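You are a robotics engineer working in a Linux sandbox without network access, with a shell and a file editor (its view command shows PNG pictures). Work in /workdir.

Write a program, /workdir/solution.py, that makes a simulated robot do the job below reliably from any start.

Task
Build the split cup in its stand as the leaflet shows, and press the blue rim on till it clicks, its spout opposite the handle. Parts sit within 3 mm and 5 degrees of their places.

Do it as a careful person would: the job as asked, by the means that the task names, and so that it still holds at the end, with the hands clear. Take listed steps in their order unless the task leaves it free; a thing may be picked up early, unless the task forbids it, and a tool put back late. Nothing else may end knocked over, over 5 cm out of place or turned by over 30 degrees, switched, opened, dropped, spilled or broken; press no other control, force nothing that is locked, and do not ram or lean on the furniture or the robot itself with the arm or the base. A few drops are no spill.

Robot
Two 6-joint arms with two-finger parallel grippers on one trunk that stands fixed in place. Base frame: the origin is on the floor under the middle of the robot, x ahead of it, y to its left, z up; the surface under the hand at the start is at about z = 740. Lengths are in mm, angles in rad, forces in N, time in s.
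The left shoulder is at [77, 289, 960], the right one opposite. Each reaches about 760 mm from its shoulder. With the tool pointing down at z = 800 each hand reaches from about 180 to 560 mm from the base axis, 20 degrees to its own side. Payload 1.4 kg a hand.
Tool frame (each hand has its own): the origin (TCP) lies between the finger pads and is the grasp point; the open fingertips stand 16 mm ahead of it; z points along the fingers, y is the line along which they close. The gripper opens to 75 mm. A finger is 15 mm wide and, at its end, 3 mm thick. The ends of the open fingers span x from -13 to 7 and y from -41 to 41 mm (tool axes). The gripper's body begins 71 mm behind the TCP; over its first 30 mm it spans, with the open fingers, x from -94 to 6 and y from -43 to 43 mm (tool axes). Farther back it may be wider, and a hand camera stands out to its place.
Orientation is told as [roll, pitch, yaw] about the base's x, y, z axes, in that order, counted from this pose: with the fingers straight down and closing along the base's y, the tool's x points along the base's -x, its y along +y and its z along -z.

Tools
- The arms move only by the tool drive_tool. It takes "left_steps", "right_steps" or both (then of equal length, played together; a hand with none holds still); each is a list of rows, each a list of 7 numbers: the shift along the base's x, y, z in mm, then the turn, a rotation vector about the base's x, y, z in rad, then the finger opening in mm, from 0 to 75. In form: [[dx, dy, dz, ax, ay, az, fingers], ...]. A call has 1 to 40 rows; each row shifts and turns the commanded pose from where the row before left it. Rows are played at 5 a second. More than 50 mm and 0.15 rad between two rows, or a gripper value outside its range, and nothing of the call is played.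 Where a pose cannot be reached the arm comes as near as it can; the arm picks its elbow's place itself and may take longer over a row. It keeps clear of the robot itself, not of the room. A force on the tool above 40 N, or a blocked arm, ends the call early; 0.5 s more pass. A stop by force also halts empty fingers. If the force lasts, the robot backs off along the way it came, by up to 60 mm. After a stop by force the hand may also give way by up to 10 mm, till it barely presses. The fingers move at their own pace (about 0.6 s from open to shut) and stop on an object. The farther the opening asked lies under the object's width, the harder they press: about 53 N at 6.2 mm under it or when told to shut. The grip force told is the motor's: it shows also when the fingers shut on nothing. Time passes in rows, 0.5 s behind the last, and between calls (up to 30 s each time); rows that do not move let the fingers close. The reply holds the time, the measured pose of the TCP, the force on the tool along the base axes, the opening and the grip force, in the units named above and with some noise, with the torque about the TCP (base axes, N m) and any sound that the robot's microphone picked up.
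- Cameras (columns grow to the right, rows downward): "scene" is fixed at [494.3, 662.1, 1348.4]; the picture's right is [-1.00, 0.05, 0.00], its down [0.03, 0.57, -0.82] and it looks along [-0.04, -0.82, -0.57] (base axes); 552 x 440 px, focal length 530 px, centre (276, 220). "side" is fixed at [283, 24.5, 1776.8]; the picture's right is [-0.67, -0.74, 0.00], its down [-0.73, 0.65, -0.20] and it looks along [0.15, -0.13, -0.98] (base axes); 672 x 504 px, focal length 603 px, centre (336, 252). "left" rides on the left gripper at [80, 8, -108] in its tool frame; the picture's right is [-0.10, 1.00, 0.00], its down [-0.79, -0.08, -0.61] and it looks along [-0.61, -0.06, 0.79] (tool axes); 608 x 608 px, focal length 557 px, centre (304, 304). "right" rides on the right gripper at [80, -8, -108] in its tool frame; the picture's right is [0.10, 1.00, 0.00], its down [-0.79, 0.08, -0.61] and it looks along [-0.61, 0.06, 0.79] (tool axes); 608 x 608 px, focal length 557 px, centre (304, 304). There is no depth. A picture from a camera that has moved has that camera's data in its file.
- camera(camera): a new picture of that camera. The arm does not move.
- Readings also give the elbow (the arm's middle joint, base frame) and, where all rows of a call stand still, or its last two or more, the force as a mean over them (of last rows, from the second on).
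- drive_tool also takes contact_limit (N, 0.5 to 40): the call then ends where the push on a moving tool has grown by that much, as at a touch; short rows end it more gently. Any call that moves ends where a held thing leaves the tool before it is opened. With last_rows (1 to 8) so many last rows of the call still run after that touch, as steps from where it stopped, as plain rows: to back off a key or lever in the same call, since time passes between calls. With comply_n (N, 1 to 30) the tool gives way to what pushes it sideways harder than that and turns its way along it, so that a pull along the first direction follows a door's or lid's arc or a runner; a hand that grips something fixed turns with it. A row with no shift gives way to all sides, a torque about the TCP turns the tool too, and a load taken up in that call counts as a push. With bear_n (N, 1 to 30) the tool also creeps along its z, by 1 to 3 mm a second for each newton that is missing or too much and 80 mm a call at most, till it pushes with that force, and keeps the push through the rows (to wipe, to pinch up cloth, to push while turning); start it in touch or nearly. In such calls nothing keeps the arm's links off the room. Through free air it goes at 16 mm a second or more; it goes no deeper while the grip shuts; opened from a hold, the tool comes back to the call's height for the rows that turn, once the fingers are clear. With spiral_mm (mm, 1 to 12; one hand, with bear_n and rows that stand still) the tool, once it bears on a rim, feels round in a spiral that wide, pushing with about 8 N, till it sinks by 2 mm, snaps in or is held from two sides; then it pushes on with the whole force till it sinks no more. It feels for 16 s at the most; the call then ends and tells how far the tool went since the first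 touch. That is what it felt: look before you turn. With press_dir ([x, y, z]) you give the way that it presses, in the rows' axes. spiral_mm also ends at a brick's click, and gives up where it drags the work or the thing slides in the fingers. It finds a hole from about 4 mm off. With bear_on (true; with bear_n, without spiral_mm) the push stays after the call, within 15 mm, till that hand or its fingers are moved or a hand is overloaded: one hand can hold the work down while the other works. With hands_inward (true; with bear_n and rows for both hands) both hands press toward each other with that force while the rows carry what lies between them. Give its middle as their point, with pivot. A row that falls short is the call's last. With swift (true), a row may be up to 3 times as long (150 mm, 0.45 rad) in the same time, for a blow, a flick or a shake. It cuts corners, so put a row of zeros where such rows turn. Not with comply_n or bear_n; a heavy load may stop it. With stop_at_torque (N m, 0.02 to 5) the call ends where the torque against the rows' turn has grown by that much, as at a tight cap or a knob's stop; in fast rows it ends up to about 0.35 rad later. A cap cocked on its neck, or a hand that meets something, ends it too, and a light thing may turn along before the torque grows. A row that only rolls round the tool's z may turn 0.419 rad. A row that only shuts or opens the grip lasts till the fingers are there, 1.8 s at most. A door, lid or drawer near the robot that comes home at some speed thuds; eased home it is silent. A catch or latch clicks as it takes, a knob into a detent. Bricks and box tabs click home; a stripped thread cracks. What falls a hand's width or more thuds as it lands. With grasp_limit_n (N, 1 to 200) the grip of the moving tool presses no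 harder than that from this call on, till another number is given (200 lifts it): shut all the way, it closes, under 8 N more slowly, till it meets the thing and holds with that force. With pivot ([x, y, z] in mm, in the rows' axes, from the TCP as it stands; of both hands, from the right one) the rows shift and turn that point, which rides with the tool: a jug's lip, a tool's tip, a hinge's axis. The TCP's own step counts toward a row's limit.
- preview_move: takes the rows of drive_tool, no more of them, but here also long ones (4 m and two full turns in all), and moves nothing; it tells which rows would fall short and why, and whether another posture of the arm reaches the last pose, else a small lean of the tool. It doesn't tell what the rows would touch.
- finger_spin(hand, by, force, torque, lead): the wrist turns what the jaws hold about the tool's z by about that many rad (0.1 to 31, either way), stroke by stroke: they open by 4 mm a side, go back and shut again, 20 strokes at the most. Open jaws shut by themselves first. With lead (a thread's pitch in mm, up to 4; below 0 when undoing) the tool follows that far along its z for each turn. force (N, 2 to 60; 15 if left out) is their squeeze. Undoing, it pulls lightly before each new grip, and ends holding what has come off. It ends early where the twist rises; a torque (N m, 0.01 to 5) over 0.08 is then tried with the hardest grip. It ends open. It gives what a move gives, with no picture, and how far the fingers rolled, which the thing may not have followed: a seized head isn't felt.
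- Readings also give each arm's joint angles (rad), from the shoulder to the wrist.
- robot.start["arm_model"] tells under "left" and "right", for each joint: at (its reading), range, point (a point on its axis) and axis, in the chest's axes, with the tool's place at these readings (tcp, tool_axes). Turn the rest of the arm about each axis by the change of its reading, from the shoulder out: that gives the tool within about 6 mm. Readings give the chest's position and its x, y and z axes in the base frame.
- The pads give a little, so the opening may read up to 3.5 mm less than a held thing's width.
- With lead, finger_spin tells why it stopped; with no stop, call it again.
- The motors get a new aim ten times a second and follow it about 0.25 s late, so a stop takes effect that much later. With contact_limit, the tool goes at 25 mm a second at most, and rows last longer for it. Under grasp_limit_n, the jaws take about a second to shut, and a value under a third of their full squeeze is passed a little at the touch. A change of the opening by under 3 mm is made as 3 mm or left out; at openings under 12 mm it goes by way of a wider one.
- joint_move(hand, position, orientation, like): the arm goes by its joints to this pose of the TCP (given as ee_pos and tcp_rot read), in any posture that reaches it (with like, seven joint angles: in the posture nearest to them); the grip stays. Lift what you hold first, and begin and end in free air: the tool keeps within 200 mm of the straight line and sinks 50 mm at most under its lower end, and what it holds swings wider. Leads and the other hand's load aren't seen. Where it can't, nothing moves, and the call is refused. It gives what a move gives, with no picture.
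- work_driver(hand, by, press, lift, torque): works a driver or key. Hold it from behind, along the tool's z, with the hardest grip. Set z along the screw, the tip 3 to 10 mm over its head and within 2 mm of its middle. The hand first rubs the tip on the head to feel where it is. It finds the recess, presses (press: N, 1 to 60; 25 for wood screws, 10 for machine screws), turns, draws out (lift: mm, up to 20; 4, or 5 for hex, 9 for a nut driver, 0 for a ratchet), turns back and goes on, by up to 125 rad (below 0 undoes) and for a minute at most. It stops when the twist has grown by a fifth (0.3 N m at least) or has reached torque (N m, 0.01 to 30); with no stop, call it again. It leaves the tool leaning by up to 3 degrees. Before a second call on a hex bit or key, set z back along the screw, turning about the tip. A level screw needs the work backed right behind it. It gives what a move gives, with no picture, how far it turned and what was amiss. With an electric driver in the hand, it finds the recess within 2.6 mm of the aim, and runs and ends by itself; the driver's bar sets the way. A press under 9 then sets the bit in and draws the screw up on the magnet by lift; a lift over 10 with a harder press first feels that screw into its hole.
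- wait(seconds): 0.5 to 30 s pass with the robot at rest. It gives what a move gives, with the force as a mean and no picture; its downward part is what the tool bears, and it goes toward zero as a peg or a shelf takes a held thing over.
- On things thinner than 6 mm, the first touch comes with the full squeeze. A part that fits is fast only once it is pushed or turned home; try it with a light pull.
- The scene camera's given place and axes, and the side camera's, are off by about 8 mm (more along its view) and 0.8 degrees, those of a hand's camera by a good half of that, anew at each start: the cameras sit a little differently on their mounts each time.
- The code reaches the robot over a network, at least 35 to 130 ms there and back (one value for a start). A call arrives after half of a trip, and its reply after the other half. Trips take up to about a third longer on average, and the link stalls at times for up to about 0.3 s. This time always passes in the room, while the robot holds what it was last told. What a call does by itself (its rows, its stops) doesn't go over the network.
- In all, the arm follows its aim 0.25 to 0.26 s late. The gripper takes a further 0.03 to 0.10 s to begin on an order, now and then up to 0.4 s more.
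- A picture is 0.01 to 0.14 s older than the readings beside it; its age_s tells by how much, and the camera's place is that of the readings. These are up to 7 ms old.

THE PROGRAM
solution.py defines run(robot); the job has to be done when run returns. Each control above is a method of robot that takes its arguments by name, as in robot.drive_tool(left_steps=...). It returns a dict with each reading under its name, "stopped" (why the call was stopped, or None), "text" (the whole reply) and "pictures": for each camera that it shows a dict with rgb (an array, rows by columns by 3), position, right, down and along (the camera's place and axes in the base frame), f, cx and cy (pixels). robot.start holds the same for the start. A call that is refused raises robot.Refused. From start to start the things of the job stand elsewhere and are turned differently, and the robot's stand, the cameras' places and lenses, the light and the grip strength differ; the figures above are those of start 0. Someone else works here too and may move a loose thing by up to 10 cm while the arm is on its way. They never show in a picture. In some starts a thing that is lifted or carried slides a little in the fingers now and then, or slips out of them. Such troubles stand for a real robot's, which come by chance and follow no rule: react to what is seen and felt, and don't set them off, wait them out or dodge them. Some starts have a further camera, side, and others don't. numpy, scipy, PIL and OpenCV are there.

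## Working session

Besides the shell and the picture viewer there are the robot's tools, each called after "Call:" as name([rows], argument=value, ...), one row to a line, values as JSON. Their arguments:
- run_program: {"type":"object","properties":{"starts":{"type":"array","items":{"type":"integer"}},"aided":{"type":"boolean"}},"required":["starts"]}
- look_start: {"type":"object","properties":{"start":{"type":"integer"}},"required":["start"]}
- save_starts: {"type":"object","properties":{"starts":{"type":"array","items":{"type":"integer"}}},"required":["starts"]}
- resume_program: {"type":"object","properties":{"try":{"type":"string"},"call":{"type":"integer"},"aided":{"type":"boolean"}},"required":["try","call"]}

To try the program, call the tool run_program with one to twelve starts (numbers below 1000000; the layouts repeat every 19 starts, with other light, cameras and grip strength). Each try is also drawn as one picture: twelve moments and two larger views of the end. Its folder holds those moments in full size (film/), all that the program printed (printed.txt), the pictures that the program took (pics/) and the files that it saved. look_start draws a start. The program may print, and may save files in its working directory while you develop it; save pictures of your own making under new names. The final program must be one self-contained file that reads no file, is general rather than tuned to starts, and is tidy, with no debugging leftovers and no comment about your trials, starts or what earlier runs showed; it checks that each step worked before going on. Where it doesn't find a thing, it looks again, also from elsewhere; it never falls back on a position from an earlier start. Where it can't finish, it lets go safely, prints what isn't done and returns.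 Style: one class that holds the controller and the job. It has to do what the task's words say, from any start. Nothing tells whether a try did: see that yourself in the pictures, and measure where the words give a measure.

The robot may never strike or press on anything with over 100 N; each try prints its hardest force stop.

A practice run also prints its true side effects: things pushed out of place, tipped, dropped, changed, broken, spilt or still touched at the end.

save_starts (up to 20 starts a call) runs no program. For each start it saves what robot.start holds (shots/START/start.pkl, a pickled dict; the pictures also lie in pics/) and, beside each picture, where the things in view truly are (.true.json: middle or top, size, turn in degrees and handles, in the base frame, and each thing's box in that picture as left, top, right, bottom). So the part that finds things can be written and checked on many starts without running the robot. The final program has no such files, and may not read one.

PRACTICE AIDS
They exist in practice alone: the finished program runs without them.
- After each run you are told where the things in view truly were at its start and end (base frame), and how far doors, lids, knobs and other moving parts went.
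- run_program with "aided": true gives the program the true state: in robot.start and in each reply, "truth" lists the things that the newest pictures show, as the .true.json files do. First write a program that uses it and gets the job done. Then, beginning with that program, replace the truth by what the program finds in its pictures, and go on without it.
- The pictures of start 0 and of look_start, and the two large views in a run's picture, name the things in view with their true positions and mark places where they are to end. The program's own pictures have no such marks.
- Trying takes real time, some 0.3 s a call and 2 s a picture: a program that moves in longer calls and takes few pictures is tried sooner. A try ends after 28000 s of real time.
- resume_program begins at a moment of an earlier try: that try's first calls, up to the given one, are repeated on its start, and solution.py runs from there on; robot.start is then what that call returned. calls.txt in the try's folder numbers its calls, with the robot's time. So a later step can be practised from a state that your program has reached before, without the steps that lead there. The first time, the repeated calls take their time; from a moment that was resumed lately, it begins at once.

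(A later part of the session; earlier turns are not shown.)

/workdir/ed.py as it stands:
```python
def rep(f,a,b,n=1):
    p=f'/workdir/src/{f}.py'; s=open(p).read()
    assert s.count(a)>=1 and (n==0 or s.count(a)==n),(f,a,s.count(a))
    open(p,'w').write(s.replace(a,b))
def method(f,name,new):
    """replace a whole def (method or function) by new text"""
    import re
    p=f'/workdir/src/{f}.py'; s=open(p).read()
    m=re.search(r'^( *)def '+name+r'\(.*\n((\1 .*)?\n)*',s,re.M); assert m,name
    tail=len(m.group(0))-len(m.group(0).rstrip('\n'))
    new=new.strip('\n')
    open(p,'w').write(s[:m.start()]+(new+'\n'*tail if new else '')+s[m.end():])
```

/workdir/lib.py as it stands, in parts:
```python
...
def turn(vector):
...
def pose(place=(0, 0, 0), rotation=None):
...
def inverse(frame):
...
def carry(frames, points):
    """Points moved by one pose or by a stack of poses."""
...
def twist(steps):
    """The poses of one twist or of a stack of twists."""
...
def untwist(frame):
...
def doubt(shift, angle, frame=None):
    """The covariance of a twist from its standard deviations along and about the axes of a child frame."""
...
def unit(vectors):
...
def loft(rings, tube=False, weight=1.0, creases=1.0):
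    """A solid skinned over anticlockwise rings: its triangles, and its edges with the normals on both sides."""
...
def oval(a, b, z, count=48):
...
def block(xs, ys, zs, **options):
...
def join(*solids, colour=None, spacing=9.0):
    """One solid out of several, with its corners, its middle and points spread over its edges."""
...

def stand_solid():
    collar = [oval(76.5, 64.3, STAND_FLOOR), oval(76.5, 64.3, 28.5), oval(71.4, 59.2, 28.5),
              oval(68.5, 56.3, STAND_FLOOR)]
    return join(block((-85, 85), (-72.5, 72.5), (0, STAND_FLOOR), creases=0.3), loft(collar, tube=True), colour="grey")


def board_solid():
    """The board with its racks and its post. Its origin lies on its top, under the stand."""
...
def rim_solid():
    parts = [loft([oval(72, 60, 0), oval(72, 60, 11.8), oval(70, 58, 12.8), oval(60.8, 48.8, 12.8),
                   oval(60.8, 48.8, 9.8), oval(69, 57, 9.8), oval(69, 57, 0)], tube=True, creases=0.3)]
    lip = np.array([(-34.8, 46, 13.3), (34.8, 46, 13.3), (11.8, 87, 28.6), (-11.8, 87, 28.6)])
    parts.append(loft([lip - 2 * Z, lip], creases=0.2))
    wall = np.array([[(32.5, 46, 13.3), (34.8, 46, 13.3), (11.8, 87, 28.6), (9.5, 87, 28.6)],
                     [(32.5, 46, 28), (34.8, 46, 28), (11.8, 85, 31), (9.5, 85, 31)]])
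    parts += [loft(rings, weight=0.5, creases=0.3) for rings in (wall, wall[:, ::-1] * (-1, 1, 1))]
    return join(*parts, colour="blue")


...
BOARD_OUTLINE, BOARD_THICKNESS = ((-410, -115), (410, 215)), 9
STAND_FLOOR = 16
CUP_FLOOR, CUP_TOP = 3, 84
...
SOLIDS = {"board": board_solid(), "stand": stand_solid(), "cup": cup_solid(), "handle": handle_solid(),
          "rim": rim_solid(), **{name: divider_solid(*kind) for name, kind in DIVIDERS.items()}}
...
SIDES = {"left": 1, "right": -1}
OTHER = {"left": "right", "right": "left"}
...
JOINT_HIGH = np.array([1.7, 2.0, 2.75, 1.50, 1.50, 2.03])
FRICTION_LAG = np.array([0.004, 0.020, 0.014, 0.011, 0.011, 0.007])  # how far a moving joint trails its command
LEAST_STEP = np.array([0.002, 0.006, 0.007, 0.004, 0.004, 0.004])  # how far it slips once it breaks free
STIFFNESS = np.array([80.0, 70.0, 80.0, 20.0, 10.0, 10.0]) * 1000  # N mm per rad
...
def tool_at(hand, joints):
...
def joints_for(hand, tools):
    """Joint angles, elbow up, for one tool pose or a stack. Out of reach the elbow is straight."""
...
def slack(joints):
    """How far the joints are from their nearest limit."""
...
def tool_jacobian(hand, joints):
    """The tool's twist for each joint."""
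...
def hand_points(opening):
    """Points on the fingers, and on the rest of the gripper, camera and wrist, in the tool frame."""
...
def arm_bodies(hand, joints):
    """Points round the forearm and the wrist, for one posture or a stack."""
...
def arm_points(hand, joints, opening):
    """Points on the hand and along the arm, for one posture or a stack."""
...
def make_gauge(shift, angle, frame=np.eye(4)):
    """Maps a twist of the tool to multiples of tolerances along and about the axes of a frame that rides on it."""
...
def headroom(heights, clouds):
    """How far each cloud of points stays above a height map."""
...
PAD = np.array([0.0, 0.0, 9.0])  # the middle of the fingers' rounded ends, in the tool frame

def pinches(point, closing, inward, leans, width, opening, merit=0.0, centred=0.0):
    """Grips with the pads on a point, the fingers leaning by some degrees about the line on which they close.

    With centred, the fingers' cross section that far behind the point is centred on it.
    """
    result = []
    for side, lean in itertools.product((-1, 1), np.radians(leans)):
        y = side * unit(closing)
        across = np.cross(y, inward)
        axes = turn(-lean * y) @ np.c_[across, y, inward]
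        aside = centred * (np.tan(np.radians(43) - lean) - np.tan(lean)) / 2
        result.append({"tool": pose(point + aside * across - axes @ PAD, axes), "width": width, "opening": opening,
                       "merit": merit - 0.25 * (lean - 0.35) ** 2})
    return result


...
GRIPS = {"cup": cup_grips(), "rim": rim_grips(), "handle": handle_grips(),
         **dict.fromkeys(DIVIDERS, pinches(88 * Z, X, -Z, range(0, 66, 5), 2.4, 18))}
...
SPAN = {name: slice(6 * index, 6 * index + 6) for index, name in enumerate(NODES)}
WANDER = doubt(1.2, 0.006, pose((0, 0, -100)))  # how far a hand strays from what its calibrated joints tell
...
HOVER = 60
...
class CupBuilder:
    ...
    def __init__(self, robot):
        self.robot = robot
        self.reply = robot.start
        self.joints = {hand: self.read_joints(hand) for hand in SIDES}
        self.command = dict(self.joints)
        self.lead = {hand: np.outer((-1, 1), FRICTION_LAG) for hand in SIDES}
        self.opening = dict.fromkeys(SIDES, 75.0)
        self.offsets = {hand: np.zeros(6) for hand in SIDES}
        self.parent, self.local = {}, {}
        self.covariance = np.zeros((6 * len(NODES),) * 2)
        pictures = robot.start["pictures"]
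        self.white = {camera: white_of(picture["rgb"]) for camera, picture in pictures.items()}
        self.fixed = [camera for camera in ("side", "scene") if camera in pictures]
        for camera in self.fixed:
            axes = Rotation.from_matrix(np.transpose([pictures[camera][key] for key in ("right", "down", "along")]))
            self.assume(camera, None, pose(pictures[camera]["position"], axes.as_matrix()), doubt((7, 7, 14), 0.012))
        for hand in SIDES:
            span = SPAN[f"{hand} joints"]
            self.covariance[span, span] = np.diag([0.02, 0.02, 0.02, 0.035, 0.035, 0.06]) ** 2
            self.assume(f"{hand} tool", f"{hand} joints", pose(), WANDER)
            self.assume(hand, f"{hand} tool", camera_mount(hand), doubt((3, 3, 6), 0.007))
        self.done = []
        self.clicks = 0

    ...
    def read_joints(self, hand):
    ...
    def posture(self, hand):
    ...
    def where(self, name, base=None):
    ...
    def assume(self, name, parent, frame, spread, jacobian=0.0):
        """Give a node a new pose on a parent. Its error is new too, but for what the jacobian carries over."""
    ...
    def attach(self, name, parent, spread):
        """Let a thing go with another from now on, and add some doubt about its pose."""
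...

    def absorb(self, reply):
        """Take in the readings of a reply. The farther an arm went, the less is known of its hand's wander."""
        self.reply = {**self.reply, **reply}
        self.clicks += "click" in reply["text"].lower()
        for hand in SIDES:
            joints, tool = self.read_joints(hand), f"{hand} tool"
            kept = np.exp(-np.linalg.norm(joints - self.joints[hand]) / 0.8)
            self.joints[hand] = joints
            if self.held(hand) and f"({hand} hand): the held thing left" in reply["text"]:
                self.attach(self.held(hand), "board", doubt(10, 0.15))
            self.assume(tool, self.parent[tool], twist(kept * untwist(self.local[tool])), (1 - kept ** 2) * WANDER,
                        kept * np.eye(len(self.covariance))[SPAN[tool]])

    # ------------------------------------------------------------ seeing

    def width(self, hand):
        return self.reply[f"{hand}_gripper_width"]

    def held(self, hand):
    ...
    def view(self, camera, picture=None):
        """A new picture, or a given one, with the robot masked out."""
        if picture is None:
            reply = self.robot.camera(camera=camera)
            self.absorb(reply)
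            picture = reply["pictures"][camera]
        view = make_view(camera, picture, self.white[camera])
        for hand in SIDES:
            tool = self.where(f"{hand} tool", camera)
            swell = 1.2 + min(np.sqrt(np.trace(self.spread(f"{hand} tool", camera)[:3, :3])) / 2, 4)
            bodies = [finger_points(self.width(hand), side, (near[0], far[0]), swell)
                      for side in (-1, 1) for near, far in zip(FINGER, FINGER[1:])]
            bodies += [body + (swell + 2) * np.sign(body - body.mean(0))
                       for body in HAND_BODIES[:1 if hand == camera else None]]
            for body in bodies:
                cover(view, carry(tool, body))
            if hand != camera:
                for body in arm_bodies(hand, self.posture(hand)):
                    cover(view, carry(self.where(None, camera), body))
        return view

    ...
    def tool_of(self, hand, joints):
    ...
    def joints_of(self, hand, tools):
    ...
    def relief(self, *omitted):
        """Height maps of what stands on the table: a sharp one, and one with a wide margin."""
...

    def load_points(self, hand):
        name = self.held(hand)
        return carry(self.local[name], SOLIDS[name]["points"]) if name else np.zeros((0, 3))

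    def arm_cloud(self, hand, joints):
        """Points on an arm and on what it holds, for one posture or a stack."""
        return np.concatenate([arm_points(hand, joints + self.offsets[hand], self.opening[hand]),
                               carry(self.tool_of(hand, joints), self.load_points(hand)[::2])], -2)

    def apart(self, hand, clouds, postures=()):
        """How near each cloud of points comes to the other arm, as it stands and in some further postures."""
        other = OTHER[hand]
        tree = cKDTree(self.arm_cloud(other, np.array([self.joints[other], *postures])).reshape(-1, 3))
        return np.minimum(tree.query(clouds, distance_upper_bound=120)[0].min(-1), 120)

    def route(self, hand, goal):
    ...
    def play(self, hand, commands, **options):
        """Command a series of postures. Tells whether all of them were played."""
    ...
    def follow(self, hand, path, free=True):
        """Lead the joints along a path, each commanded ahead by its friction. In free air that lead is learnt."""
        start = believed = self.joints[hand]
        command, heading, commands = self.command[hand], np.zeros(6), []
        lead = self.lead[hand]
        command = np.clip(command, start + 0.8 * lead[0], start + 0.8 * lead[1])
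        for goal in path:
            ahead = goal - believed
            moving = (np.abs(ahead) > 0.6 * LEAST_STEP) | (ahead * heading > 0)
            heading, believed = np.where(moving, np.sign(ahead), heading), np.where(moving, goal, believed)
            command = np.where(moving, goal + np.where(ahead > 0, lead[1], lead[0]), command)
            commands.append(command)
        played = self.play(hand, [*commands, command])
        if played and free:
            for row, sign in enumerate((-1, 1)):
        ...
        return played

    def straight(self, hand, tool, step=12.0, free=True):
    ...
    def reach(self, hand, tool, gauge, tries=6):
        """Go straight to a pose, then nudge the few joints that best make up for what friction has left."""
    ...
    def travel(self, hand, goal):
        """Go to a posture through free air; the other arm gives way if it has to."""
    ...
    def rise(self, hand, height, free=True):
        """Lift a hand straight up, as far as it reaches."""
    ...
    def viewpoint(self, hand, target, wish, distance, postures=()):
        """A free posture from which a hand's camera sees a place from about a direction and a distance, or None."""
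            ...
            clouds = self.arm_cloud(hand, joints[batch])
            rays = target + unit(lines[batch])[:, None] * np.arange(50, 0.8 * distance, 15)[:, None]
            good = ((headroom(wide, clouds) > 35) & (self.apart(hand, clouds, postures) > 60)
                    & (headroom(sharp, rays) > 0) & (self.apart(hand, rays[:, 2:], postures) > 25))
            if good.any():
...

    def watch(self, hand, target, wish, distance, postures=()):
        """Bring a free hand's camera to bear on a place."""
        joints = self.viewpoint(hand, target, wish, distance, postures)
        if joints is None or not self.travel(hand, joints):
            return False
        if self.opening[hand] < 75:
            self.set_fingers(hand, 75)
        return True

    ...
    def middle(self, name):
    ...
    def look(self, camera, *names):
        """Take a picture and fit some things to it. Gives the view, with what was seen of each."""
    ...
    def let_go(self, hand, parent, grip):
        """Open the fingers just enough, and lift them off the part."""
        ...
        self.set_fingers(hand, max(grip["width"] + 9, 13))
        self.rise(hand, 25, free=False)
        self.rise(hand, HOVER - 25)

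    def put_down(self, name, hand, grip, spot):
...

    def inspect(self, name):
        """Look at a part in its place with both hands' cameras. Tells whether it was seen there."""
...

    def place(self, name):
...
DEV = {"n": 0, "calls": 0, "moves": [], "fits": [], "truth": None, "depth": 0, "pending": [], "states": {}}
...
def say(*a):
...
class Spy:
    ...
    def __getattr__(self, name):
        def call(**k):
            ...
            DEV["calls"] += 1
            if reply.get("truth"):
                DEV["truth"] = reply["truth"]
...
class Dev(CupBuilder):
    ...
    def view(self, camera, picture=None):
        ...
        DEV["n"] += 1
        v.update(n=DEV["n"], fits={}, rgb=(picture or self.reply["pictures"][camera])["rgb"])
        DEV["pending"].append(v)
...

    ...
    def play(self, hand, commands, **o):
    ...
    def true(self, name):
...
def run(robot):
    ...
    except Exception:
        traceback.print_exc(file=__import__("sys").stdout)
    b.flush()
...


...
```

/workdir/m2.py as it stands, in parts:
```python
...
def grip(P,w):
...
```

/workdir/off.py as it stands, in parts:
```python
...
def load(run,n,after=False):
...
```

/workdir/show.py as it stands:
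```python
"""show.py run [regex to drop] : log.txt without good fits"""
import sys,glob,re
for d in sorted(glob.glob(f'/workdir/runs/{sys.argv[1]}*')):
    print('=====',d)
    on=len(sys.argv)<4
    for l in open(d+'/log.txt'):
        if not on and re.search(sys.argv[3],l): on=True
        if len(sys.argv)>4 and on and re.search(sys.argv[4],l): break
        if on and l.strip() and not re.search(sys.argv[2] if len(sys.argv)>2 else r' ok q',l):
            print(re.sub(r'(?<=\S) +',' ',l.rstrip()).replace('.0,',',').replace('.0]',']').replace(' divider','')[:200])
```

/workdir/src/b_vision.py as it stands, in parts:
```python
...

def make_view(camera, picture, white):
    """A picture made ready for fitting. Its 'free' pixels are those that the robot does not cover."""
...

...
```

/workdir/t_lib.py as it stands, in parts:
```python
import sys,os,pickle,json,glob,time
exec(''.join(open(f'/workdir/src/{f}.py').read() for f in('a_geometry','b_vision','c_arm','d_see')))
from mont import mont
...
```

View /workdir/v/a.png

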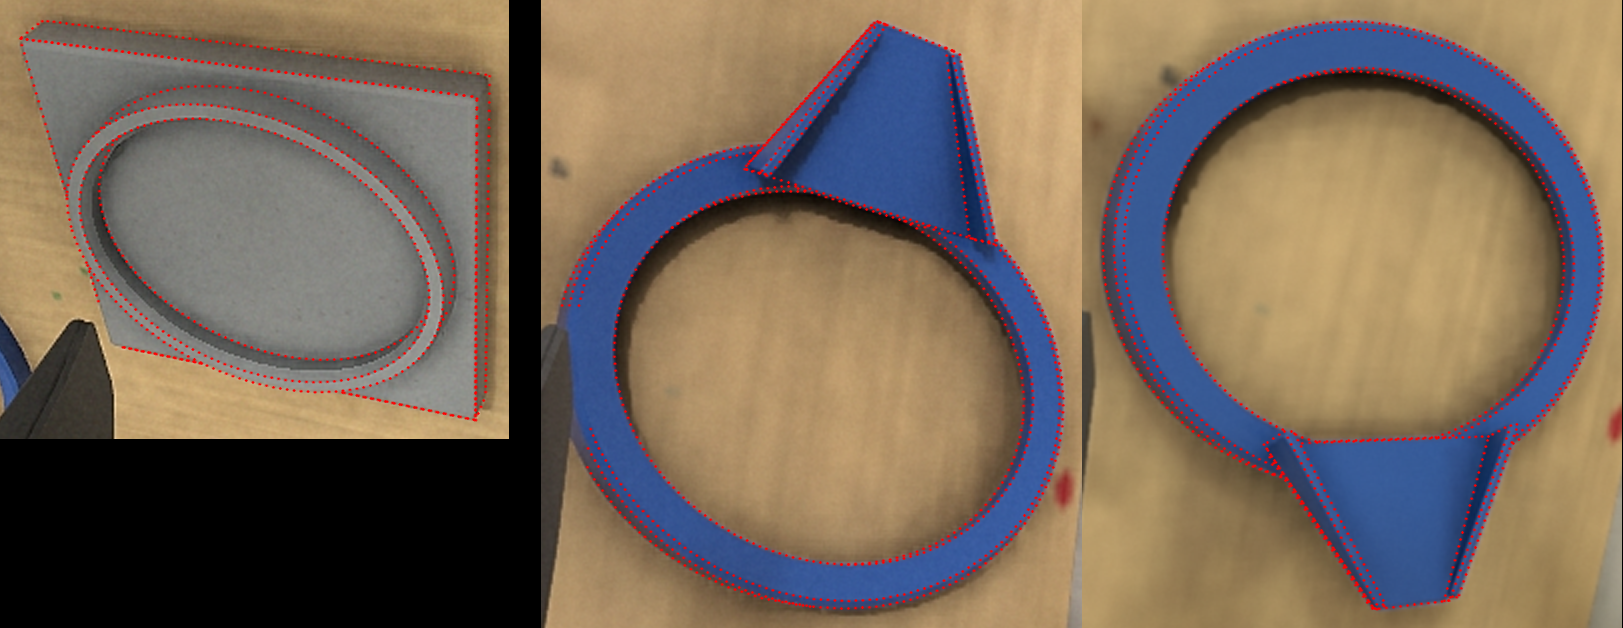

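```bash
cd /workdir && python - <<'EOF'
from ed import *
method('a_geometry','stand_solid','''
def stand_solid():
    collar = loft([oval(76.6, 64.3, 16), oval(76.6, 64.3, 28.7), oval(71.3, 59, 28.7), oval(68.3, 56.1, 23.5),
                   oval(68.3, 56.1, STAND_FLOOR)], tube=True)
    collar["weights"][collar["edges"][:, :2, 2].max(1) < 20] = 0.3
    return join(block((-85, 85), (-72.3, 72.3), (0.6, 15.5), creases=0.1), collar, colour="grey")
''')
rep('a_geometry','STAND_FLOOR = 16','STAND_FLOOR = 18')
rep('a_geometry','[(32.5, 46, 28), (34.8, 46, 28), (11.8, 85, 31), (9.5, 85, 31)]','[(31.8, 42, 24.8), (34.1, 42, 24.8), (12, 85.5, 31.5), (9.7, 85.5, 31.5)]')
rep('a_geometry','oval(69, 57, 0)], tube=True, creases=0.3)','oval(69, 57, 0)], tube=True, creases=0.15)')
rep('c_arm','LEAST_STEP =','BACKLASH = np.array([0.0025, 0.001, 0.001, 0, 0.001, 0])\nLEAST_STEP =')
rep('c_arm','FRICTION_LAG = np.array([0.004,','FRICTION_LAG = np.array([0.006,')
rep('d_see','''        self.command = dict(self.joints)
''','''        self.command, self.came_from = dict(self.joints), dict(self.joints)
''')
method('d_see','absorb','''
    def absorb(self, reply):
        """Take in the readings of a move."""
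        self.reply = reply
        self.clicks += "click" in reply["text"].lower()
        for hand in SIDES:
            self.update_joints(hand, self.read_joints(hand))
            if self.held(hand) and f"({hand} hand): the held thing left" in reply["text"]:
                self.attach(self.held(hand), "board", doubt(10, 0.15))

    def update_joints(self, hand, motors):
        """The links trail their motors by the backlash. The farther they went, the less is known of the wander."""
        joints, tool = np.clip(self.came_from[hand], motors - BACKLASH, motors + BACKLASH), f"{hand} tool"
        kept = np.exp(-np.linalg.norm(joints - self.joints[hand]) / 0.6)
        self.joints[hand] = self.came_from[hand] = joints
        self.assume(tool, self.parent[tool], twist(kept * untwist(self.local[tool])), (1 - kept ** 2) * WANDER,
                    kept * np.eye(len(self.covariance))[SPAN[tool]])
''')
rep('d_see','''            reply = self.robot.camera(camera=camera)
            self.absorb(reply)
            picture = reply["pictures"][camera]
''','''            picture = self.robot.camera(camera=camera)["pictures"][camera]
            if camera in SIDES:
                self.update_joints(camera, joints_for(camera, camera_pose(picture) @ self.told_mount[camera]))
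''')
rep('d_see','''            axes = Rotation.from_matrix(np.transpose([pictures[camera][key] for key in ("right", "down", "along")]))
            self.assume(camera, None, pose(pictures[camera]["position"], axes.as_matrix()), doubt((7, 7, 14), 0.012))
''','''            self.assume(camera, None, camera_pose(pictures[camera]), doubt((7, 7, 14), 0.012))
        self.told_mount = {hand: inverse(camera_pose(pictures[hand])) @ tool_at(hand, self.joints[hand]) for hand in SIDES}
''')
rep('b_vision','''def make_view(''','''def camera_pose(picture):
    axes = np.transpose([picture[key] for key in ("right", "down", "along")])
    return pose(picture["position"], Rotation.from_matrix(axes).as_matrix())


def make_view(''')
rep('e_move','''            heading, believed =''','''            self.came_from[hand] = np.where(moving & (ahead * heading <= 0), believed, self.came_from[hand])
            heading, believed =''')
rep('z_dev','self.reply["pictures"][camera]','DEV["picture"]',2)
rep('z_dev','''            if reply.get("truth"):''','''            if name == "camera":
                DEV["picture"] = reply["pictures"][k["camera"]]
            if reply.get("truth"):''')
rep('z_dev','''        traceback.print_exc(file=__import__("sys").stdout)''','''        print(traceback.format_exc()[-700:])
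        say(traceback.format_exc())''')
EOF
python build.py dev
```

```text
(no output)
```

Call:
run_program(starts=[5,7,1], aided=true)

```text
start 5: the program ran to its end; ended at 545 s after 387 calls; force stops 0; side effects: none; picture: runs/010_start5/film.png
truly, at the start (base frame, mm): split cup middle [566.0, 150.0, 791.0], turned -2.0 degrees; wide divider middle [470.0, -305.0, 801.0], turned -90.0 degrees; medium divider middle [470.0, -185.0, 801.0], turned -90.0 degrees; medium divider middle [470.0, -345.0, 801.0], turned -90.0 degrees; narrow divider middle [470.0, -266.0, 801.0], turned -90.0 degrees; narrow divider middle [470.0, -226.0, 801.0], turned -90.0 degrees; cup handle middle [471.0, 332.0, 757.0], turned -48.0 degrees; spout rim middle [630.0, -241.0, 765.0], turned 0.0 degrees; cup stand middle [505.0, -35.0, 763.0], turned -90.0 degrees; split cup board middle [555.0, -35.0, 777.0], turned -90.0 degrees
truly, at the end (base frame, mm): split cup middle [497.0, -36.0, 809.0], turned -87.0 degrees; wide divider middle [503.0, -36.0, 823.0], turned -87.0 degrees; medium divider middle [505.0, -58.0, 823.0], turned -87.0 degrees; medium divider middle [502.0, -14.0, 823.0], turned -87.0 degrees; narrow divider middle [503.0, 9.0, 823.0], turned -87.0 degrees; narrow divider middle [506.0, -80.0, 823.0], turned -88.0 degrees; cup handle middle [420.0, -40.0, 829.0], turned -87.0 degrees; spout rim middle [518.0, -36.0, 861.0], turned -89.0 degrees
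done ['cup', 'wide divider', 'first medium divider', 'second medium divider', 'first narrow divider', 'second narrow divider', 'handle', 'rim'] calls 387 pics 142 cpu 71 t 544.8

start 7: the program ran to its end; ended at 446 s after 337 calls; force stops 0; side effects: none; picture: runs/010_start7/film.png
truly, at the start (base frame, mm): split cup middle [520.0, 172.0, 791.0], turned -15.0 degrees; wide divider middle [470.0, -305.0, 801.0], turned -90.0 degrees; medium divider middle [470.0, -185.0, 801.0], turned -90.0 degrees; medium divider middle [470.0, -345.0, 801.0], turned -90.0 degrees; narrow divider middle [470.0, -267.0, 801.0], turned -90.0 degrees; narrow divider middle [470.0, -227.0, 801.0], turned -90.0 degrees; cup handle middle [405.0, 204.0, 757.0], turned 33.0 degrees; spout rim middle [619.0, -260.0, 765.0], turned -167.0 degrees; cup stand middle [505.0, -35.0, 763.0], turned -90.0 degrees; split cup board middle [555.0, -35.0, 777.0], turned -90.0 degrees
truly, at the end (base frame, mm): split cup middle [497.0, -36.0, 809.0], turned -87.0 degrees; wide divider middle [504.0, -36.0, 823.0], turned -87.0 degrees; medium divider middle [506.0, -58.0, 823.0], turned -87.0 degrees; medium divider middle [504.0, -14.0, 823.0], turned -87.0 degrees; narrow divider middle [503.0, 8.0, 823.0], turned -87.0 degrees; narrow divider middle [506.0, -80.0, 823.0], turned -87.0 degrees; cup handle middle [421.0, -40.0, 812.0], turned -87.0 degrees; spout rim middle [519.0, -35.0, 861.0], turned -88.0 degrees
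done ['cup', 'wide divider', 'first medium divider', 'second medium divider', 'first narrow divider', 'second narrow divider', 'handle', 'rim'] calls 337 pics 129 cpu 64 t 446.1

start 1: the program ran to its end; ended at 558 s after 391 calls; force stops 0; side effects: none; picture: runs/010_start1/film.png
truly, at the start (base frame, mm): split cup middle [607.0, 126.0, 791.0], turned 3.0 degrees; wide divider middle [470.0, -355.0, 801.0], turned -90.0 degrees; medium divider middle [470.0, -235.0, 801.0], turned -90.0 degrees; medium divider middle [470.0, -395.0, 801.0], turned -90.0 degrees; narrow divider middle [470.0, -317.0, 801.0], turned -90.0 degrees; narrow divider middle [470.0, -277.0, 801.0], turned -90.0 degrees; cup handle middle [417.0, 269.0, 757.0], turned -123.0 degrees; spout rim middle [630.0, -291.0, 765.0], turned 0.0 degrees; cup stand middle [505.0, -85.0, 763.0], turned -90.0 degrees; split cup board middle [555.0, -85.0, 777.0], turned -90.0 degrees
truly, at the end (base frame, mm): split cup middle [497.0, -86.0, 809.0], turned -88.0 degrees; wide divider middle [503.0, -86.0, 823.0], turned -88.0 degrees; medium divider middle [505.0, -108.0, 823.0], turned -88.0 degrees; medium divider middle [502.0, -64.0, 823.0], turned -88.0 degrees; narrow divider middle [502.0, -41.0, 823.0], turned -88.0 degrees; narrow divider middle [505.0, -130.0, 823.0], turned -88.0 degrees; cup handle middle [420.0, -89.0, 812.0], turned -88.0 degrees; spout rim middle [518.0, -85.0, 861.0], turned -89.0 degrees
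done ['cup', 'wide divider', 'first medium divider', 'second medium divider', 'first narrow divider', 'second narrow divider', 'handle', 'rim'] calls 391 pics 138 cpu 72 t 558.1
```

```bash
cd /workdir; python show.py 010 ' ok q|reach c|confirm|straight|set_fing|let_go|holds True|> take|> insert|< place|insert True|take True' | head -130
```

```text
===== /workdir/runs/010_start1
 > survey c0 t0
 < survey [ -7.6 0.1 4.5 2.5 20.6 -15.5] [-6.6 -9.1 5.8 17. 3.3 10.6]
 > place c23 t75 cup
  < plan left grip18 dir [ 2. -50. -86.] spot [[0.9, 0.5, 0, 284], [-0.5, 0.9, 0, -80.3], [0, 0, 1, 739.2]]
  > put_down c38 t100 cup
  < put_down True [282.4 -87.4 785.8] true [288, -85, 782] -29.0 0 err [-5.6 -2.4 3.8]
  < plan right grip3 dir [ 16. 30. -94.] spot None
  < inspect True off [ 0.4 -0.8 0.8 -2.2 2.8 -1.2] true [497, -85, 809] -90.0 0 err [-3.5 -1.4 -0. ]
 > place c82 t169 wide
  < plan right grip6 dir [ 50. -0. -87.] spot None
  < inspect True off [-0.5 -0.9 0.3 -6. 2.9 -0.5] true [504, -85, 823] -90.0 0 err [-3.2 -1.5 -1.3]
 > place c118 t216 first medium
  < plan right grip5 dir [ 42. -0. -91.] spot None
  < inspect True off [ 0. 0. -0.3 -10.4 1.2 -0.1] true [504, -107, 823] -90.0 0 err [-2.1 -1.9 -2.2]
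 > place c148 t250 second medium
  < plan right grip6 dir [ 50. -0. -87.] spot None
  < inspect True off [ 0.2 -1.2 0.5 -7.8 1.3 -0.3] true [504, -64, 823] -90.0 0 err [-3.2 -1.3 -1.8]
 > place c183 t298 first narrow
  < plan right grip5 dir [ 42. 2. -91.] spot None
  < inspect True off [ -0.3 -0.7 0.1 -15. 0.9 -0.2] true [504, -129, 823] -90.0 0 err [-2.9 -1.8 -2.2]
 > place c222 t340 second narrow
  < plan right grip6 dir [ 50. 2. -87.] spot None
  < inspect True off [-1. 0.1 0.6 -3.7 5.2 -0.2] true [505, -41, 823] -90.0 0 err [-3. -1.2 -1.9]
 > place c262 t391 handle
  < plan left grip13 dir [ 28. -19. -94.] spot [[-0, 0.5, -0.9, 329.4], [-0, -0.9, -0.5, -6.4], [-1, 0, 0, 745.6]]
  > put_down c272 t406 handle
  < put_down True [330.6 -6.2 747.6] true [333, -4, 748] -64.0 90 err [-2.4 -2.2 -0.4]
  < plan left grip18 dir [ 29. 17. -94.] spot None
  < inspect True off [-0. 1.4 13.6 58.1 65.5 0.8] true [420, -89, 826] -88.0 5 err [-3. 1.9 -3.8]
 > place c340 t496 rim
  < plan right grip39 dir [ 12. 48. -87.] spot None
   < watch FAILED ('left', array([500.2, -87.4, 849.8]), array([-0.5, 0.7, 0.7]), 240)
  < inspect True off [ 1.2 2.5 2.6 8.8 -11. 10.3] true [518, -85, 861] -89.0 0 err [-1.9 -3.3 -2.6]
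===== /workdir/runs/010_start5
 > survey c0 t0
   o12 left cup BAD q0.00 e-inf s0 [ 0. 0. 0. -0. -0. 0.]
 < survey [-3.9 1.7 -1.7 18. 21.1 3.8] [ 2.9 -9.7 1.4 11.4 -15.1 12.5]
 > place c23 t72 cup
  < plan left grip67 dir [ 18. 46. -87.] spot None
   < watch FAILED ('right', array([502.2, -34.5, 779.1]), array([-0.8, -0.5, 0.6]), 240)
   o25 scene cup BAD q0.21 e-3 s0 [ 0.1 0. -0.2 -0.1 -0.1 0.1]
   o25 scene cup BAD q0.21 e-2 s0 [ 0. 0.2 -0.4 -0. 0. 0.1]
  < inspect True off [-0.3 -0.4 2. -3.4 -6. 11.4] true [497, -35, 809] -89.0 0 err [-2.6 0.7 1.6]
 > place c56 t112 wide
  < plan right grip6 dir [ 50. -0. -87.] spot None
   o29 right wide BAD q0.37 e4 s4 [ 0.5 1.5 1.3 -1.3 6.1 -8.8]
  < take False [ 467.7 -305. 801.8] true [470, -305, 801] -90.0 0 err [-2.3 -0. 0.8]
  < plan right grip6 dir [ 50. 1. -87.] spot None
  < inspect True off [ 0.1 -1.8 -0.1 -19.2 6.7 -1.6] true [504, -35, 823] -89.0 0 err [-2.5 0.7 0.6]
 > place c99 t176 first medium
  < plan right grip6 dir [ 50. 0. -87.] spot None
  < inspect True off [ -0. -0.5 0.1 -12. 2.5 3.2] true [505, -57, 823] -89.0 0 err [-2.4 1.2 -0.1]
 > place c129 t214 second medium
  < plan right grip7 dir [ 57. 0. -82.] spot None
  < inspect True off [-0.1 -1. 0.3 -6.7 5.3 -2.9] true [504, -13, 823] -89.0 0 err [-2.7 0.8 -1.4]
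 > place c179 t274 first narrow
  < plan right grip6 dir [ 50. 2. -87.] spot None
  < inspect True off [-0.4 -0.6 0.4 -3.5 1.6 -1.2] true [505, -79, 823] -89.0 0 err [-3. 1.2 -1.5]
 > place c215 t316 second narrow
  < plan right grip8 dir [ 64. 2. -77.] spot None
  < inspect True off [-0.6 1.3 0.7 0.1 3.5 0.4] true [506, 9, 823] -89.0 0 err [-3.4 1.5 -1.7]
 > place c254 t368 handle
  < plan left grip31 dir [ 26. 22. -94.] spot [[-0, 0.5, -0.9, 329.5], [-0, -0.9, -0.5, -34.7], [-1, 0, 0, 744.5]]
   o104 left handle BAD q0.03 e-64 s1 [-0.4 0.7 0.5 -0.4 -0.8 1. ]
  < take False [465.9 335.5 753.3] true [458, 260, 757] -48.0 90 err [ 7.9 75.5 -3.7]
  < plan left grip1 dir [ 16. -20. -97.] spot [[-0, 0.9, -0.5, 328.8], [-0, -0.5, -0.9, 45.7], [-1, 0, 0, 744.4]]
  > put_down c285 t410 handle
  < put_down True [327.3 46.1 744.5] true [330, 46, 748] -35.0 90 err [-2.7 0.1 -3.5]
  < plan left grip18 dir [ 17. 30. -94.] spot None
  o127 right handle BAD q0.27 e-6 s5 [ -2.4 -0.1 -0.2 -10.4 36.7 -9.5]
  < inspect True off [ 2.9 1.7 6.2 73.3 6.6 29.6] true [420, -40, 830] -87.0 8 err [ -2.1 2. -16.5]
 > place c347 t491 rim
  < plan right grip53 dir [ -0. 50. -87.] spot None
   < watch FAILED ('left', array([501. , -33.3, 848.8]), array([-0.5, 0.7, 0.7]), 240)
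  o142 right cup BAD q0.40 e8 s5 [-0.3 0.9 -3.5 -1.7 4.9 1.2]
  < inspect True off [ 1.2 2.5 0.9 19.1 -10.3 6. ] true [518, -36, 861] -89.0 0 err [-1.6 2.6 -5.6]
===== /workdir/runs/010_start7
 > survey c0 t0
 < survey [ 18.1 -2.6 -3. -6.1 13.3 -65.2] [ 9.9 -13.5 -3.4 -57.5 0.9 22.5]
 > place c23 t72 cup
  < plan left grip25 dir [ 12. 48. -87.] spot None
   < watch FAILED ('right', array([516. , -28.6, 779.4]), array([-0.8, -0.5, 0.6]), 240)
  < inspect True off [-0.7 -0.7 1.8 -1.9 -8.3 6.9] true [497, -34, 809] -89.0 0 err [10.6 6. 2.2]
 > place c65 t110 wide
  < plan right grip7 dir [ 57. 1. -82.] spot None
  < inspect True off [-0.6 0.6 -0.4 21.3 6. 1. ] true [503, -35, 823] -89.0 0 err [13.5 9.6 0.6]
 > place c101 t157 first medium
  < plan right grip7 dir [ 57. 1. -82.] spot None
  < inspect True off [ 0.6 -0.7 0.3 -6.1 0.2 -3.5] true [504, -58, 823] -89.0 0 err [13.7 10.3 0.2]
 > place c133 t193 second medium
  < plan right grip8 dir [ 64. 1. -77.] spot None
  < inspect True off [-0.2 -0.7 0.3 -8.6 -1.4 -1.4] true [504, -14, 823] -89.0 0 err [12.6 11.6 -0.5]
 > place c168 t237 first narrow
  < plan right grip6 dir [ 50. 4. -87.] spot None
  < inspect True off [ 0.6 -0.7 0.2 -0. 0.7 -4.1] true [504, -80, 823] -89.0 0 err [14.5 10.7 -0.4]
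 > place c199 t272 second narrow
  < plan right grip8 dir [ 64. 4. -77.] spot None
  < inspect True off [-0. -0.2 0.4 -0.5 5.6 -4.5] true [504, 8, 823] -89.0 0 err [11.9 11.5 -1.1]
 > place c232 t316 handle
  < plan left grip18 dir [-34. 6. -94.] spot None
  < inspect True off [ 0. 1.5 0.5 28.3 1.8 7.4] true [421, -41, 813] -87.0 2 err [13. 13.7 -3.5]
 > place c290 t382 rim
  < plan right grip270 dir [ 24. -43. -87.] spot None
  < inspect True off [ 0.1 0.2 3.1 4.6 3. 12.9] true [519, -35, 861] -88.0 0 err [11.9 12. -2.4]
```

```bash
cd /workdir
git init -q . 2>/dev/null; printf 'runs\nshots\nv\npics\nstart0\n__pycache__\n*.pkl\n' > .gitignore; git add -A >/dev/null; git commit -qm "first full sequence" ; python show.py 010_start5 ' ok q|confirm' 'insert.*handle' ; d=runs/010_start5; python mont.py v/a.png 3 500 $d/o12[3478]*.jpg $d/o14[12]*.jpg
```

```text
===== /workdir/runs/010_start5
  > insert c320 t461 handle
   < holds True w13.0 off [ -5.5 0.9 44.3 -15.4 4.8 -7.2] true [421, -31, 856] -90.0 1 err [-2.4 2.1 -2.8]
   < reach c328 [ 0.1 -0.1 0.2 0.3 -0.2 0.1]
   < holds True w13.0 off [-1.6 0.8 35.1 -8.7 14.6 -5.1] true [422, -34, 846] -89.0 1 err [-3.8 1.1 -1.9]
   < reach c332 [ 0.7 0.2 0.6 0.3 -0.2 0.2]
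   < holds True w13.0 off [ -1.5 -0.4 35.3 -8.2 10.6 -10.9] true [420, -35, 847] -89.0 1 err [-3.1 2.1 -2.7]
   < reach c335 [ 0.1 -0.9 0.1 0.1 -0. 0.2]
   < holds True w13.0 off [ -0.3 0.7 37.1 -0.9 5.9 -12.2] true [421, -36, 849] -89.0 1 err [-3.1 2. -3. ]
   < straight c338 [ 0.4 -0.2 2.8] F[2, 0.6, 3.4]
   < holds True w13.0 off [-1.2 0.1 11.9 -2.6 5. 6.5] true [421, -36, 824] -89.0 1 err [-3.9 2.5 -3.2]
   < straight c341 [ 0.6 0.4 -2.7] F[0.3, 1.9, 5.3]
   > let_go c341 t486
    < set_fingers left 22.3 -> 22.1 0.1
    < straight c344 [ 3.5 -1.3 3.7] F[5.6, -0.8, -6]
  < insert True [416.5 -35. 811.9] true [420, -40, 830] -87.0 8 err [ -3.5 5. -18.1]
  o127 right handle BAD q0.27 e-6 s5 [ -2.4 -0.1 -0.2 -10.4 36.7 -9.5]
  < inspect True off [ 2.9 1.7 6.2 73.3 6.6 29.6] true [420, -40, 830] -87.0 8 err [ -2.1 2. -16.5]
 < place None [417.9 -38. 813.5] true [420, -40, 830] -87.0 8 err [ -2.1 2. -16.5]
 > place c347 t491 rim
  < plan right grip53 dir [ -0. 50. -87.] spot None
  > take c347 t491 rim
   < reach c350 [ 0.3 0.9 0.1 -0.1 -0.1 0. ]
   < reach c358 [ 0.2 -1.1 0.5 0.1 -0.4 -0.1]
   < reach c361 [ 0.2 -0. 0.6 -0. -0.5 0.1]
   < set_fingers right 0 -> 12.2 60.1
   < straight c363 [ 2.1 -1.9 7. ] F[0.9, -1.4, -3.4]
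   < holds True w12.2 off [ 217.4 116.5 -48.7 -15. 16. 1550.5] true [624, -240, 810] 1.0 1 err [-3.1 4.6 -4.7]
  < take True [ 620.9 -235.4 805.3] true [624, -240, 810] 1.0 1 err [-3.1 4.6 -4.7]
  > insert c365 t513 rim
   < watch FAILED ('left', array([501. , -33.3, 848.8]), array([-0.5, 0.7, 0.7]), 240)
   < holds True w12.2 off [-10. 2.2 34.7 24.7 8.6 8.4] true [518, -25, 894] -87.0 0 err [-1.6 2.3 -4.6]
   < reach c372 [ 0.1 0.7 0. 0.2 -0.4 -0.5]
   < holds True w12.2 off [ 0.4 -0.3 17.1 -5.4 12.3 13.3] true [515, -36, 875] -88.0 1 err [-0.8 3.1 -3.6]
   < straight c376 [-1.5 -1.5 -4.2] F[1.6, -0.4, 2.4]
   < holds True w12.2 off [ 0.1 2.4 2.3 16.4 2.3 -0.2] true [518, -36, 861] -89.0 0 err [-1.6 3.4 -4.2]
   > let_go c379 t530
    < set_fingers right 21 -> 21.1 0.0
    < straight c382 [-0.2 -0.1 2.2] F[0.4, -0.8, -3.2]
  < insert True [516.7 -32.4 856.9] true [518, -36, 861] -89.0 0 err [-1.3 3.6 -4.1]
  o142 right cup BAD q0.40 e8 s5 [-0.3 0.9 -3.5 -1.7 4.9 1.2]
  < inspect True off [ 1.2 2.5 0.9 19.1 -10.3 6. ] true [518, -36, 861] -89.0 0 err [-1.6 2.6 -5.6]
 < place None [516.4 -33.4 855.4] true [518, -36, 861] -89.0 0 err [-1.6 2.6 -5.6]bash: git: command not found
bash: git: command not found
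```

View /workdir/v/a.png

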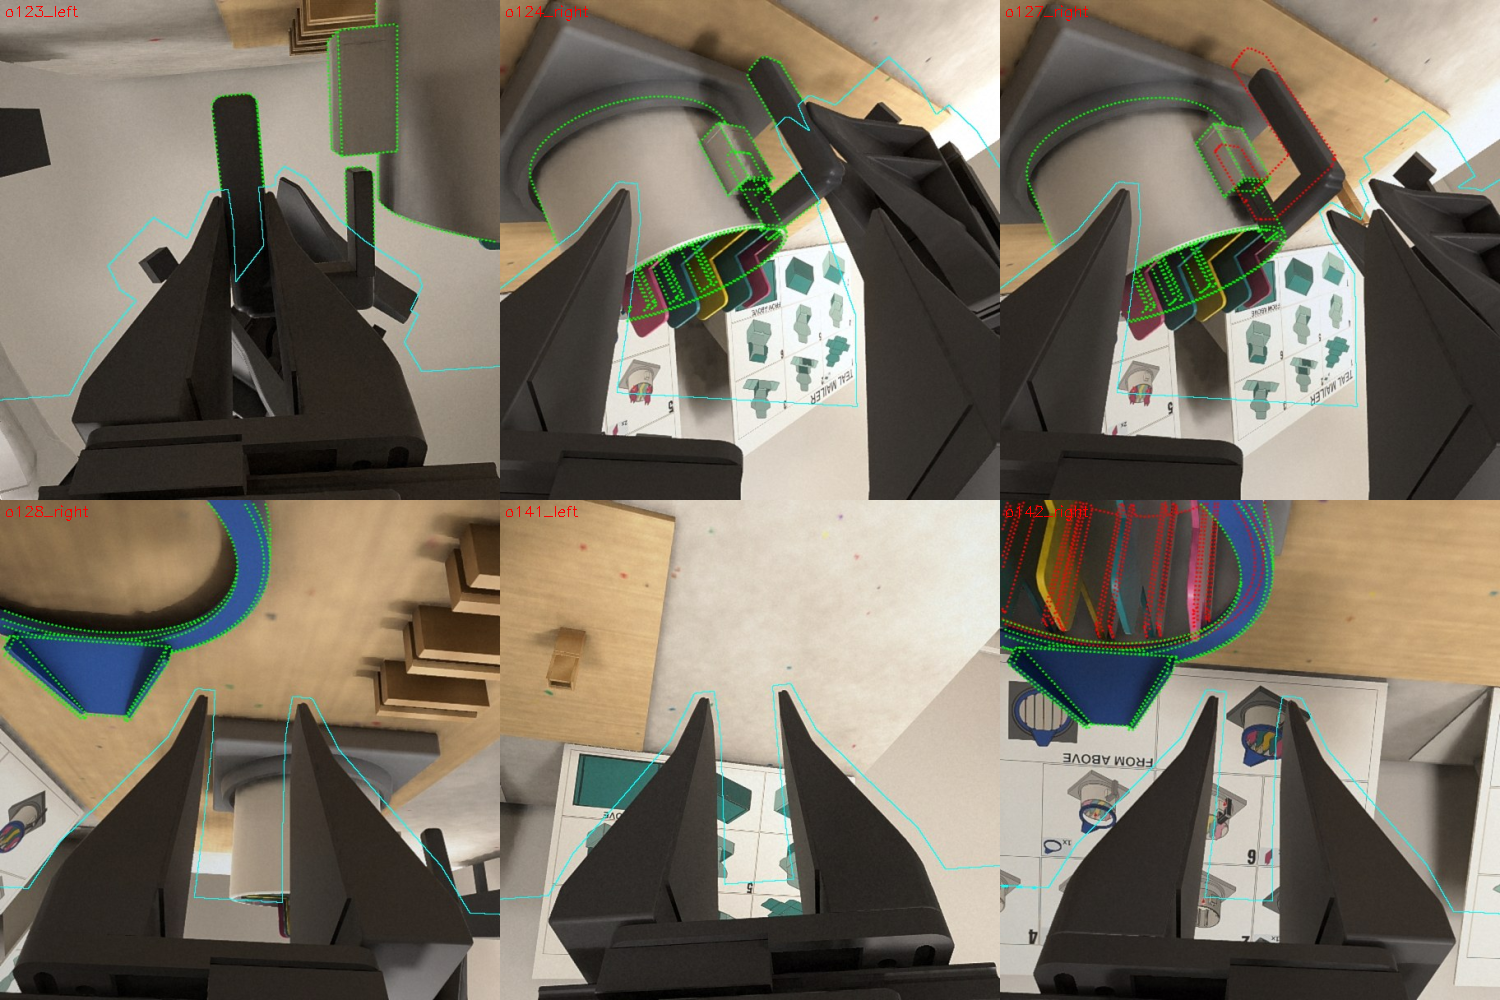

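View /workdir/runs/010_start7/film.png

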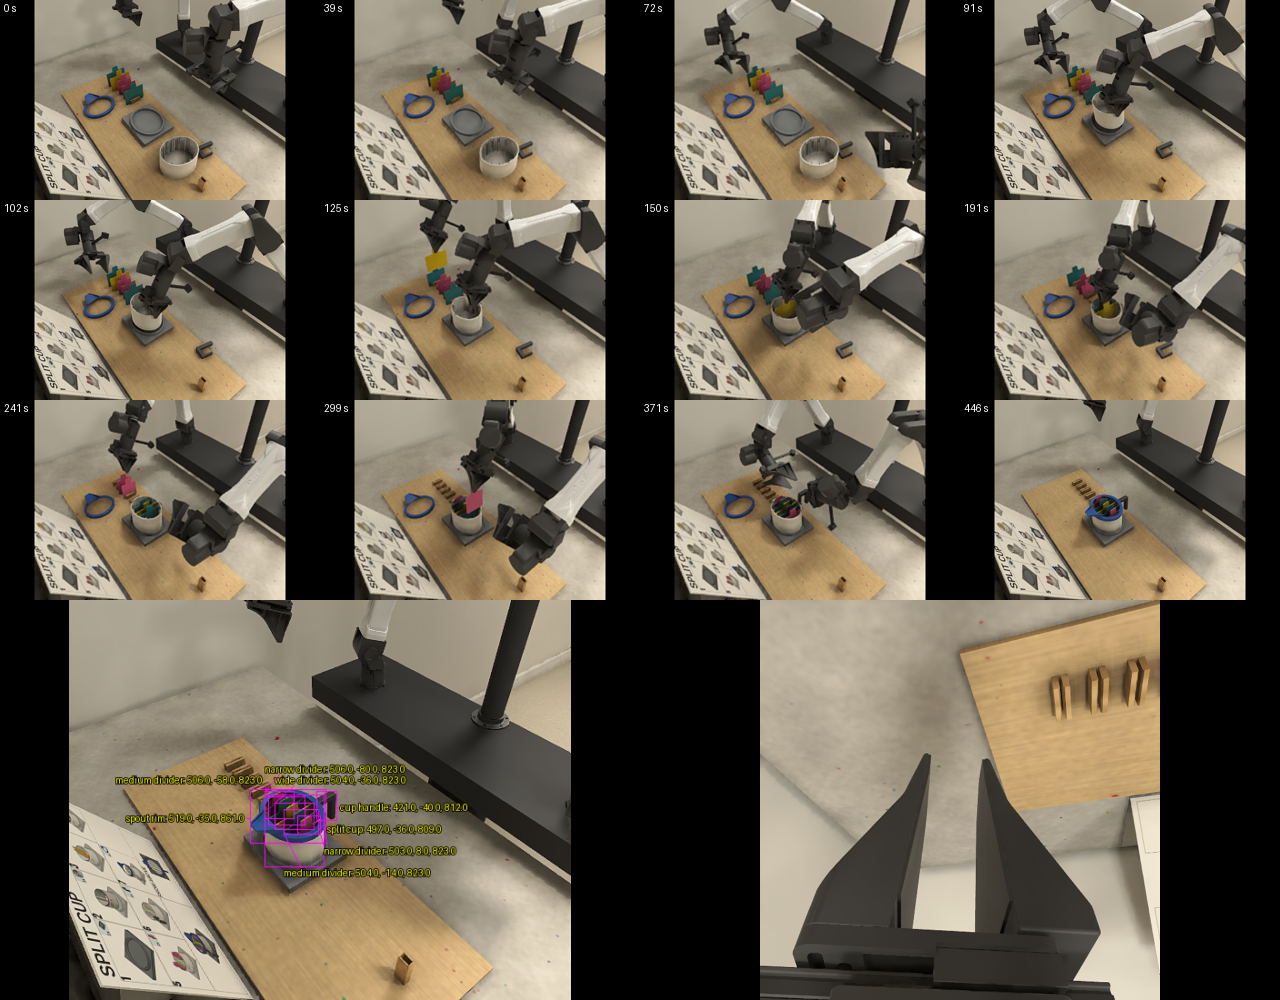

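```bash
cd /workdir && rm -f .gitignore; mkdir -p bak && cp -r src bak/src010 && python - <<'EOF'
from ed import *
rep('c_arm','''"merit": merit - 0.25''','''"away": -inward, "merit": merit - 0.25''')
rep('f_job','''        self.rise(hand, 25, free=False)
        self.rise(hand, HOVER - 25)
''','''        away = self.where(name)[:3, :3] @ grip["away"]
        self.straight(hand, pose(30 * away) @ self.where(f"{hand} tool"), 8, free=False)
        self.rise(hand, HOVER - 25)
''')
rep('f_job','''    def inspect(self''','''    def presser(self, hand, place):
        """The axes in which a hand's shut fingertips can best press down on a place, or None."""
        tools = pose(place + TIP_RADIUS * Z) @ PRESSERS @ pose(-PAD)
        joints = self.joints_of(hand, tools)
        spare = np.minimum(slack(joints), slack(self.joints_of(hand, pose(40 * Z) @ tools)))
        sharp, wide = self.relief("rim", "handle")
        fingers, body = hand_points(6)
        bulk = np.concatenate([carry(tools, body), *arm_bodies(hand, joints)], 1)
        aside = ((bulk[..., 1] - self.where("cup")[1, 3]) * SIDES[hand]).min(1)
        merit = -tools[:, 2, 2] - 0.5 * np.exp(-np.abs(spare) / 0.1) + 0.005 * np.minimum(aside, 40)
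        usable = (spare > 0.04) & (headroom(wide, bulk) > 10) & (headroom(sharp, carry(tools, fingers)) > 0)
        return tools[usable][merit[usable].argmax(), :3, :3] if usable.any() else None

    def poise(self, hand, name, point):
        """Bring a hand's shut fingertips to rest on a point of a part."""
        def target(up):
            return pose(carry(self.where(name), point) + (TIP_RADIUS + up) * Z, axes) @ pose(-PAD)

        axes = self.presser(hand, carry(self.where(name), point))
        self.opening[hand] = 0
        if axes is None or not self.travel(hand, self.joints_of(hand, target(40))):
            return False
        gauge = make_gauge((1.2, 1.2, 4), 0.1, pose(PAD, axes.T))
        for up in (12, 8):
            self.look(hand, name)
            self.reach(hand, target(up), gauge)
        return self.straight(hand, target(-2), 4, free=False)

    def bear(self, hand, force):
        """Command the joints so far ahead that their springs push the fingertips with a force."""
        force = self.where(f"{hand} tool")[:3, :3].T @ force
        strain = tool_jacobian(hand, self.posture(hand)).T @ np.r_[force, np.cross(PAD, force)] / STIFFNESS
        command = self.joints[hand] + strain + np.clip(strain, -FRICTION_LAG, FRICTION_LAG)
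        return self.play(hand, np.linspace(self.command[hand], command, 4)[1:])

    def inspect(self''')
rep('c_arm','''

def pinches''','''TIP_RADIUS = 7
PRESSERS = np.array([pose(rotation=turn((roll, 0, 0)) @ turn((0, np.pi - pitch, 0)) @ turn((0, 0, yaw)))
                     for roll in np.radians(range(-40, 41, 10)) for pitch in np.radians(range(0, 51, 5))
                     for yaw in np.radians(range(-90, 91, 15))])


def pinches''')
rep('e_move','''    def apart(self, hand, clouds, postures=()):
        """How near each cloud of points comes to the other arm, as it stands and in some further postures."""
        other = OTHER[hand]
        tree = cKDTree(self.arm_cloud(other, np.array([self.joints[other], *postures])).reshape(-1, 3))
        return np.minimum(tree.query(clouds, distance_upper_bound=120)[0].min(-1), 120)
''','''    def apart(self, hand, clouds, postures=(), loaded=True):
        """How near each cloud of points comes to the other arm, as it stands and in some further postures."""
        other = OTHER[hand]
        tree = cKDTree(self.arm_cloud(other, np.array([self.joints[other], *postures]), loaded).reshape(-1, 3))
        return np.minimum(tree.query(clouds, distance_upper_bound=120)[0].min(-1), 120)
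''')
method('e_move','load_points','')
method('e_move','arm_cloud','''
    def arm_cloud(self, hand, joints, loaded=True):
        """Points on an arm and on what it holds, for one posture or a stack."""
        name = self.held(hand)
        load = carry(self.local[name], SOLIDS[name]["points"]) if name and loaded else np.zeros((0, 3))
        return np.concatenate([arm_points(hand, joints + self.offsets[hand], self.opening[hand]),
                               carry(self.tool_of(hand, joints), load)], -2)
''')
rep('e_move','self.apart(hand, rays[:, 2:], postures) > 25','self.apart(hand, rays, postures, loaded=False) > 25')
rep('e_move','np.arange(50, 0.8 * distance, 15)','np.arange(75, 0.8 * distance, 15)')
method('e_move','watch','''
    def watch(self, hand, target, wish, distance, postures=()):
        """Bring a free hand's camera to bear on a place."""
        self.opening[hand] = 75
        joints = self.viewpoint(hand, target, wish, distance, postures)
        return joints is not None and self.travel(hand, joints)
''')
EOF
grep "> let_go" runs/010_start7/log.txt | tail -1; grep "> let_go" runs/010_start1/log.txt | tail -1
cat > s_press.py <<'EOF'
def script(b):
    b.let_go("right","cup",GRIPS["rim"][0])
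    b.watch("left",b.middle("rim"),(-.7,.7,.3),260)
    say(b.poise("right","rim",(65.5,0,12.8)))
    p0=b.where("right tool")[:3,3]; say(b.where("right tool")[:3,:3])
    for f in (0,5,10,15,20,25,30):
        b.bear("right",f*unit((0,0.17,-1))); b.look("left","cup","rim")
        say(f,b.reply["right_contact_force"],b.where("right tool")[:3,3]-p0,b.true("rim"),b.true("cup"))
        if b.clicks: break
    b.bear("right",np.zeros(3)); b.rise("right",50); b.look("left","cup","rim"); say([t for t in DEV["truth"] if t["name"] in("spout rim","split cup","cup handle")])
EOF
c=$(grep "> let_go" runs/010_start7/log.txt | tail -1 | sed 's/.* c\([0-9]*\) .*/\1/'); python build.py dev s_press.py 010_start7 $c
```

```text
   > let_go c329 t431 
   > let_go c383 t544 
```

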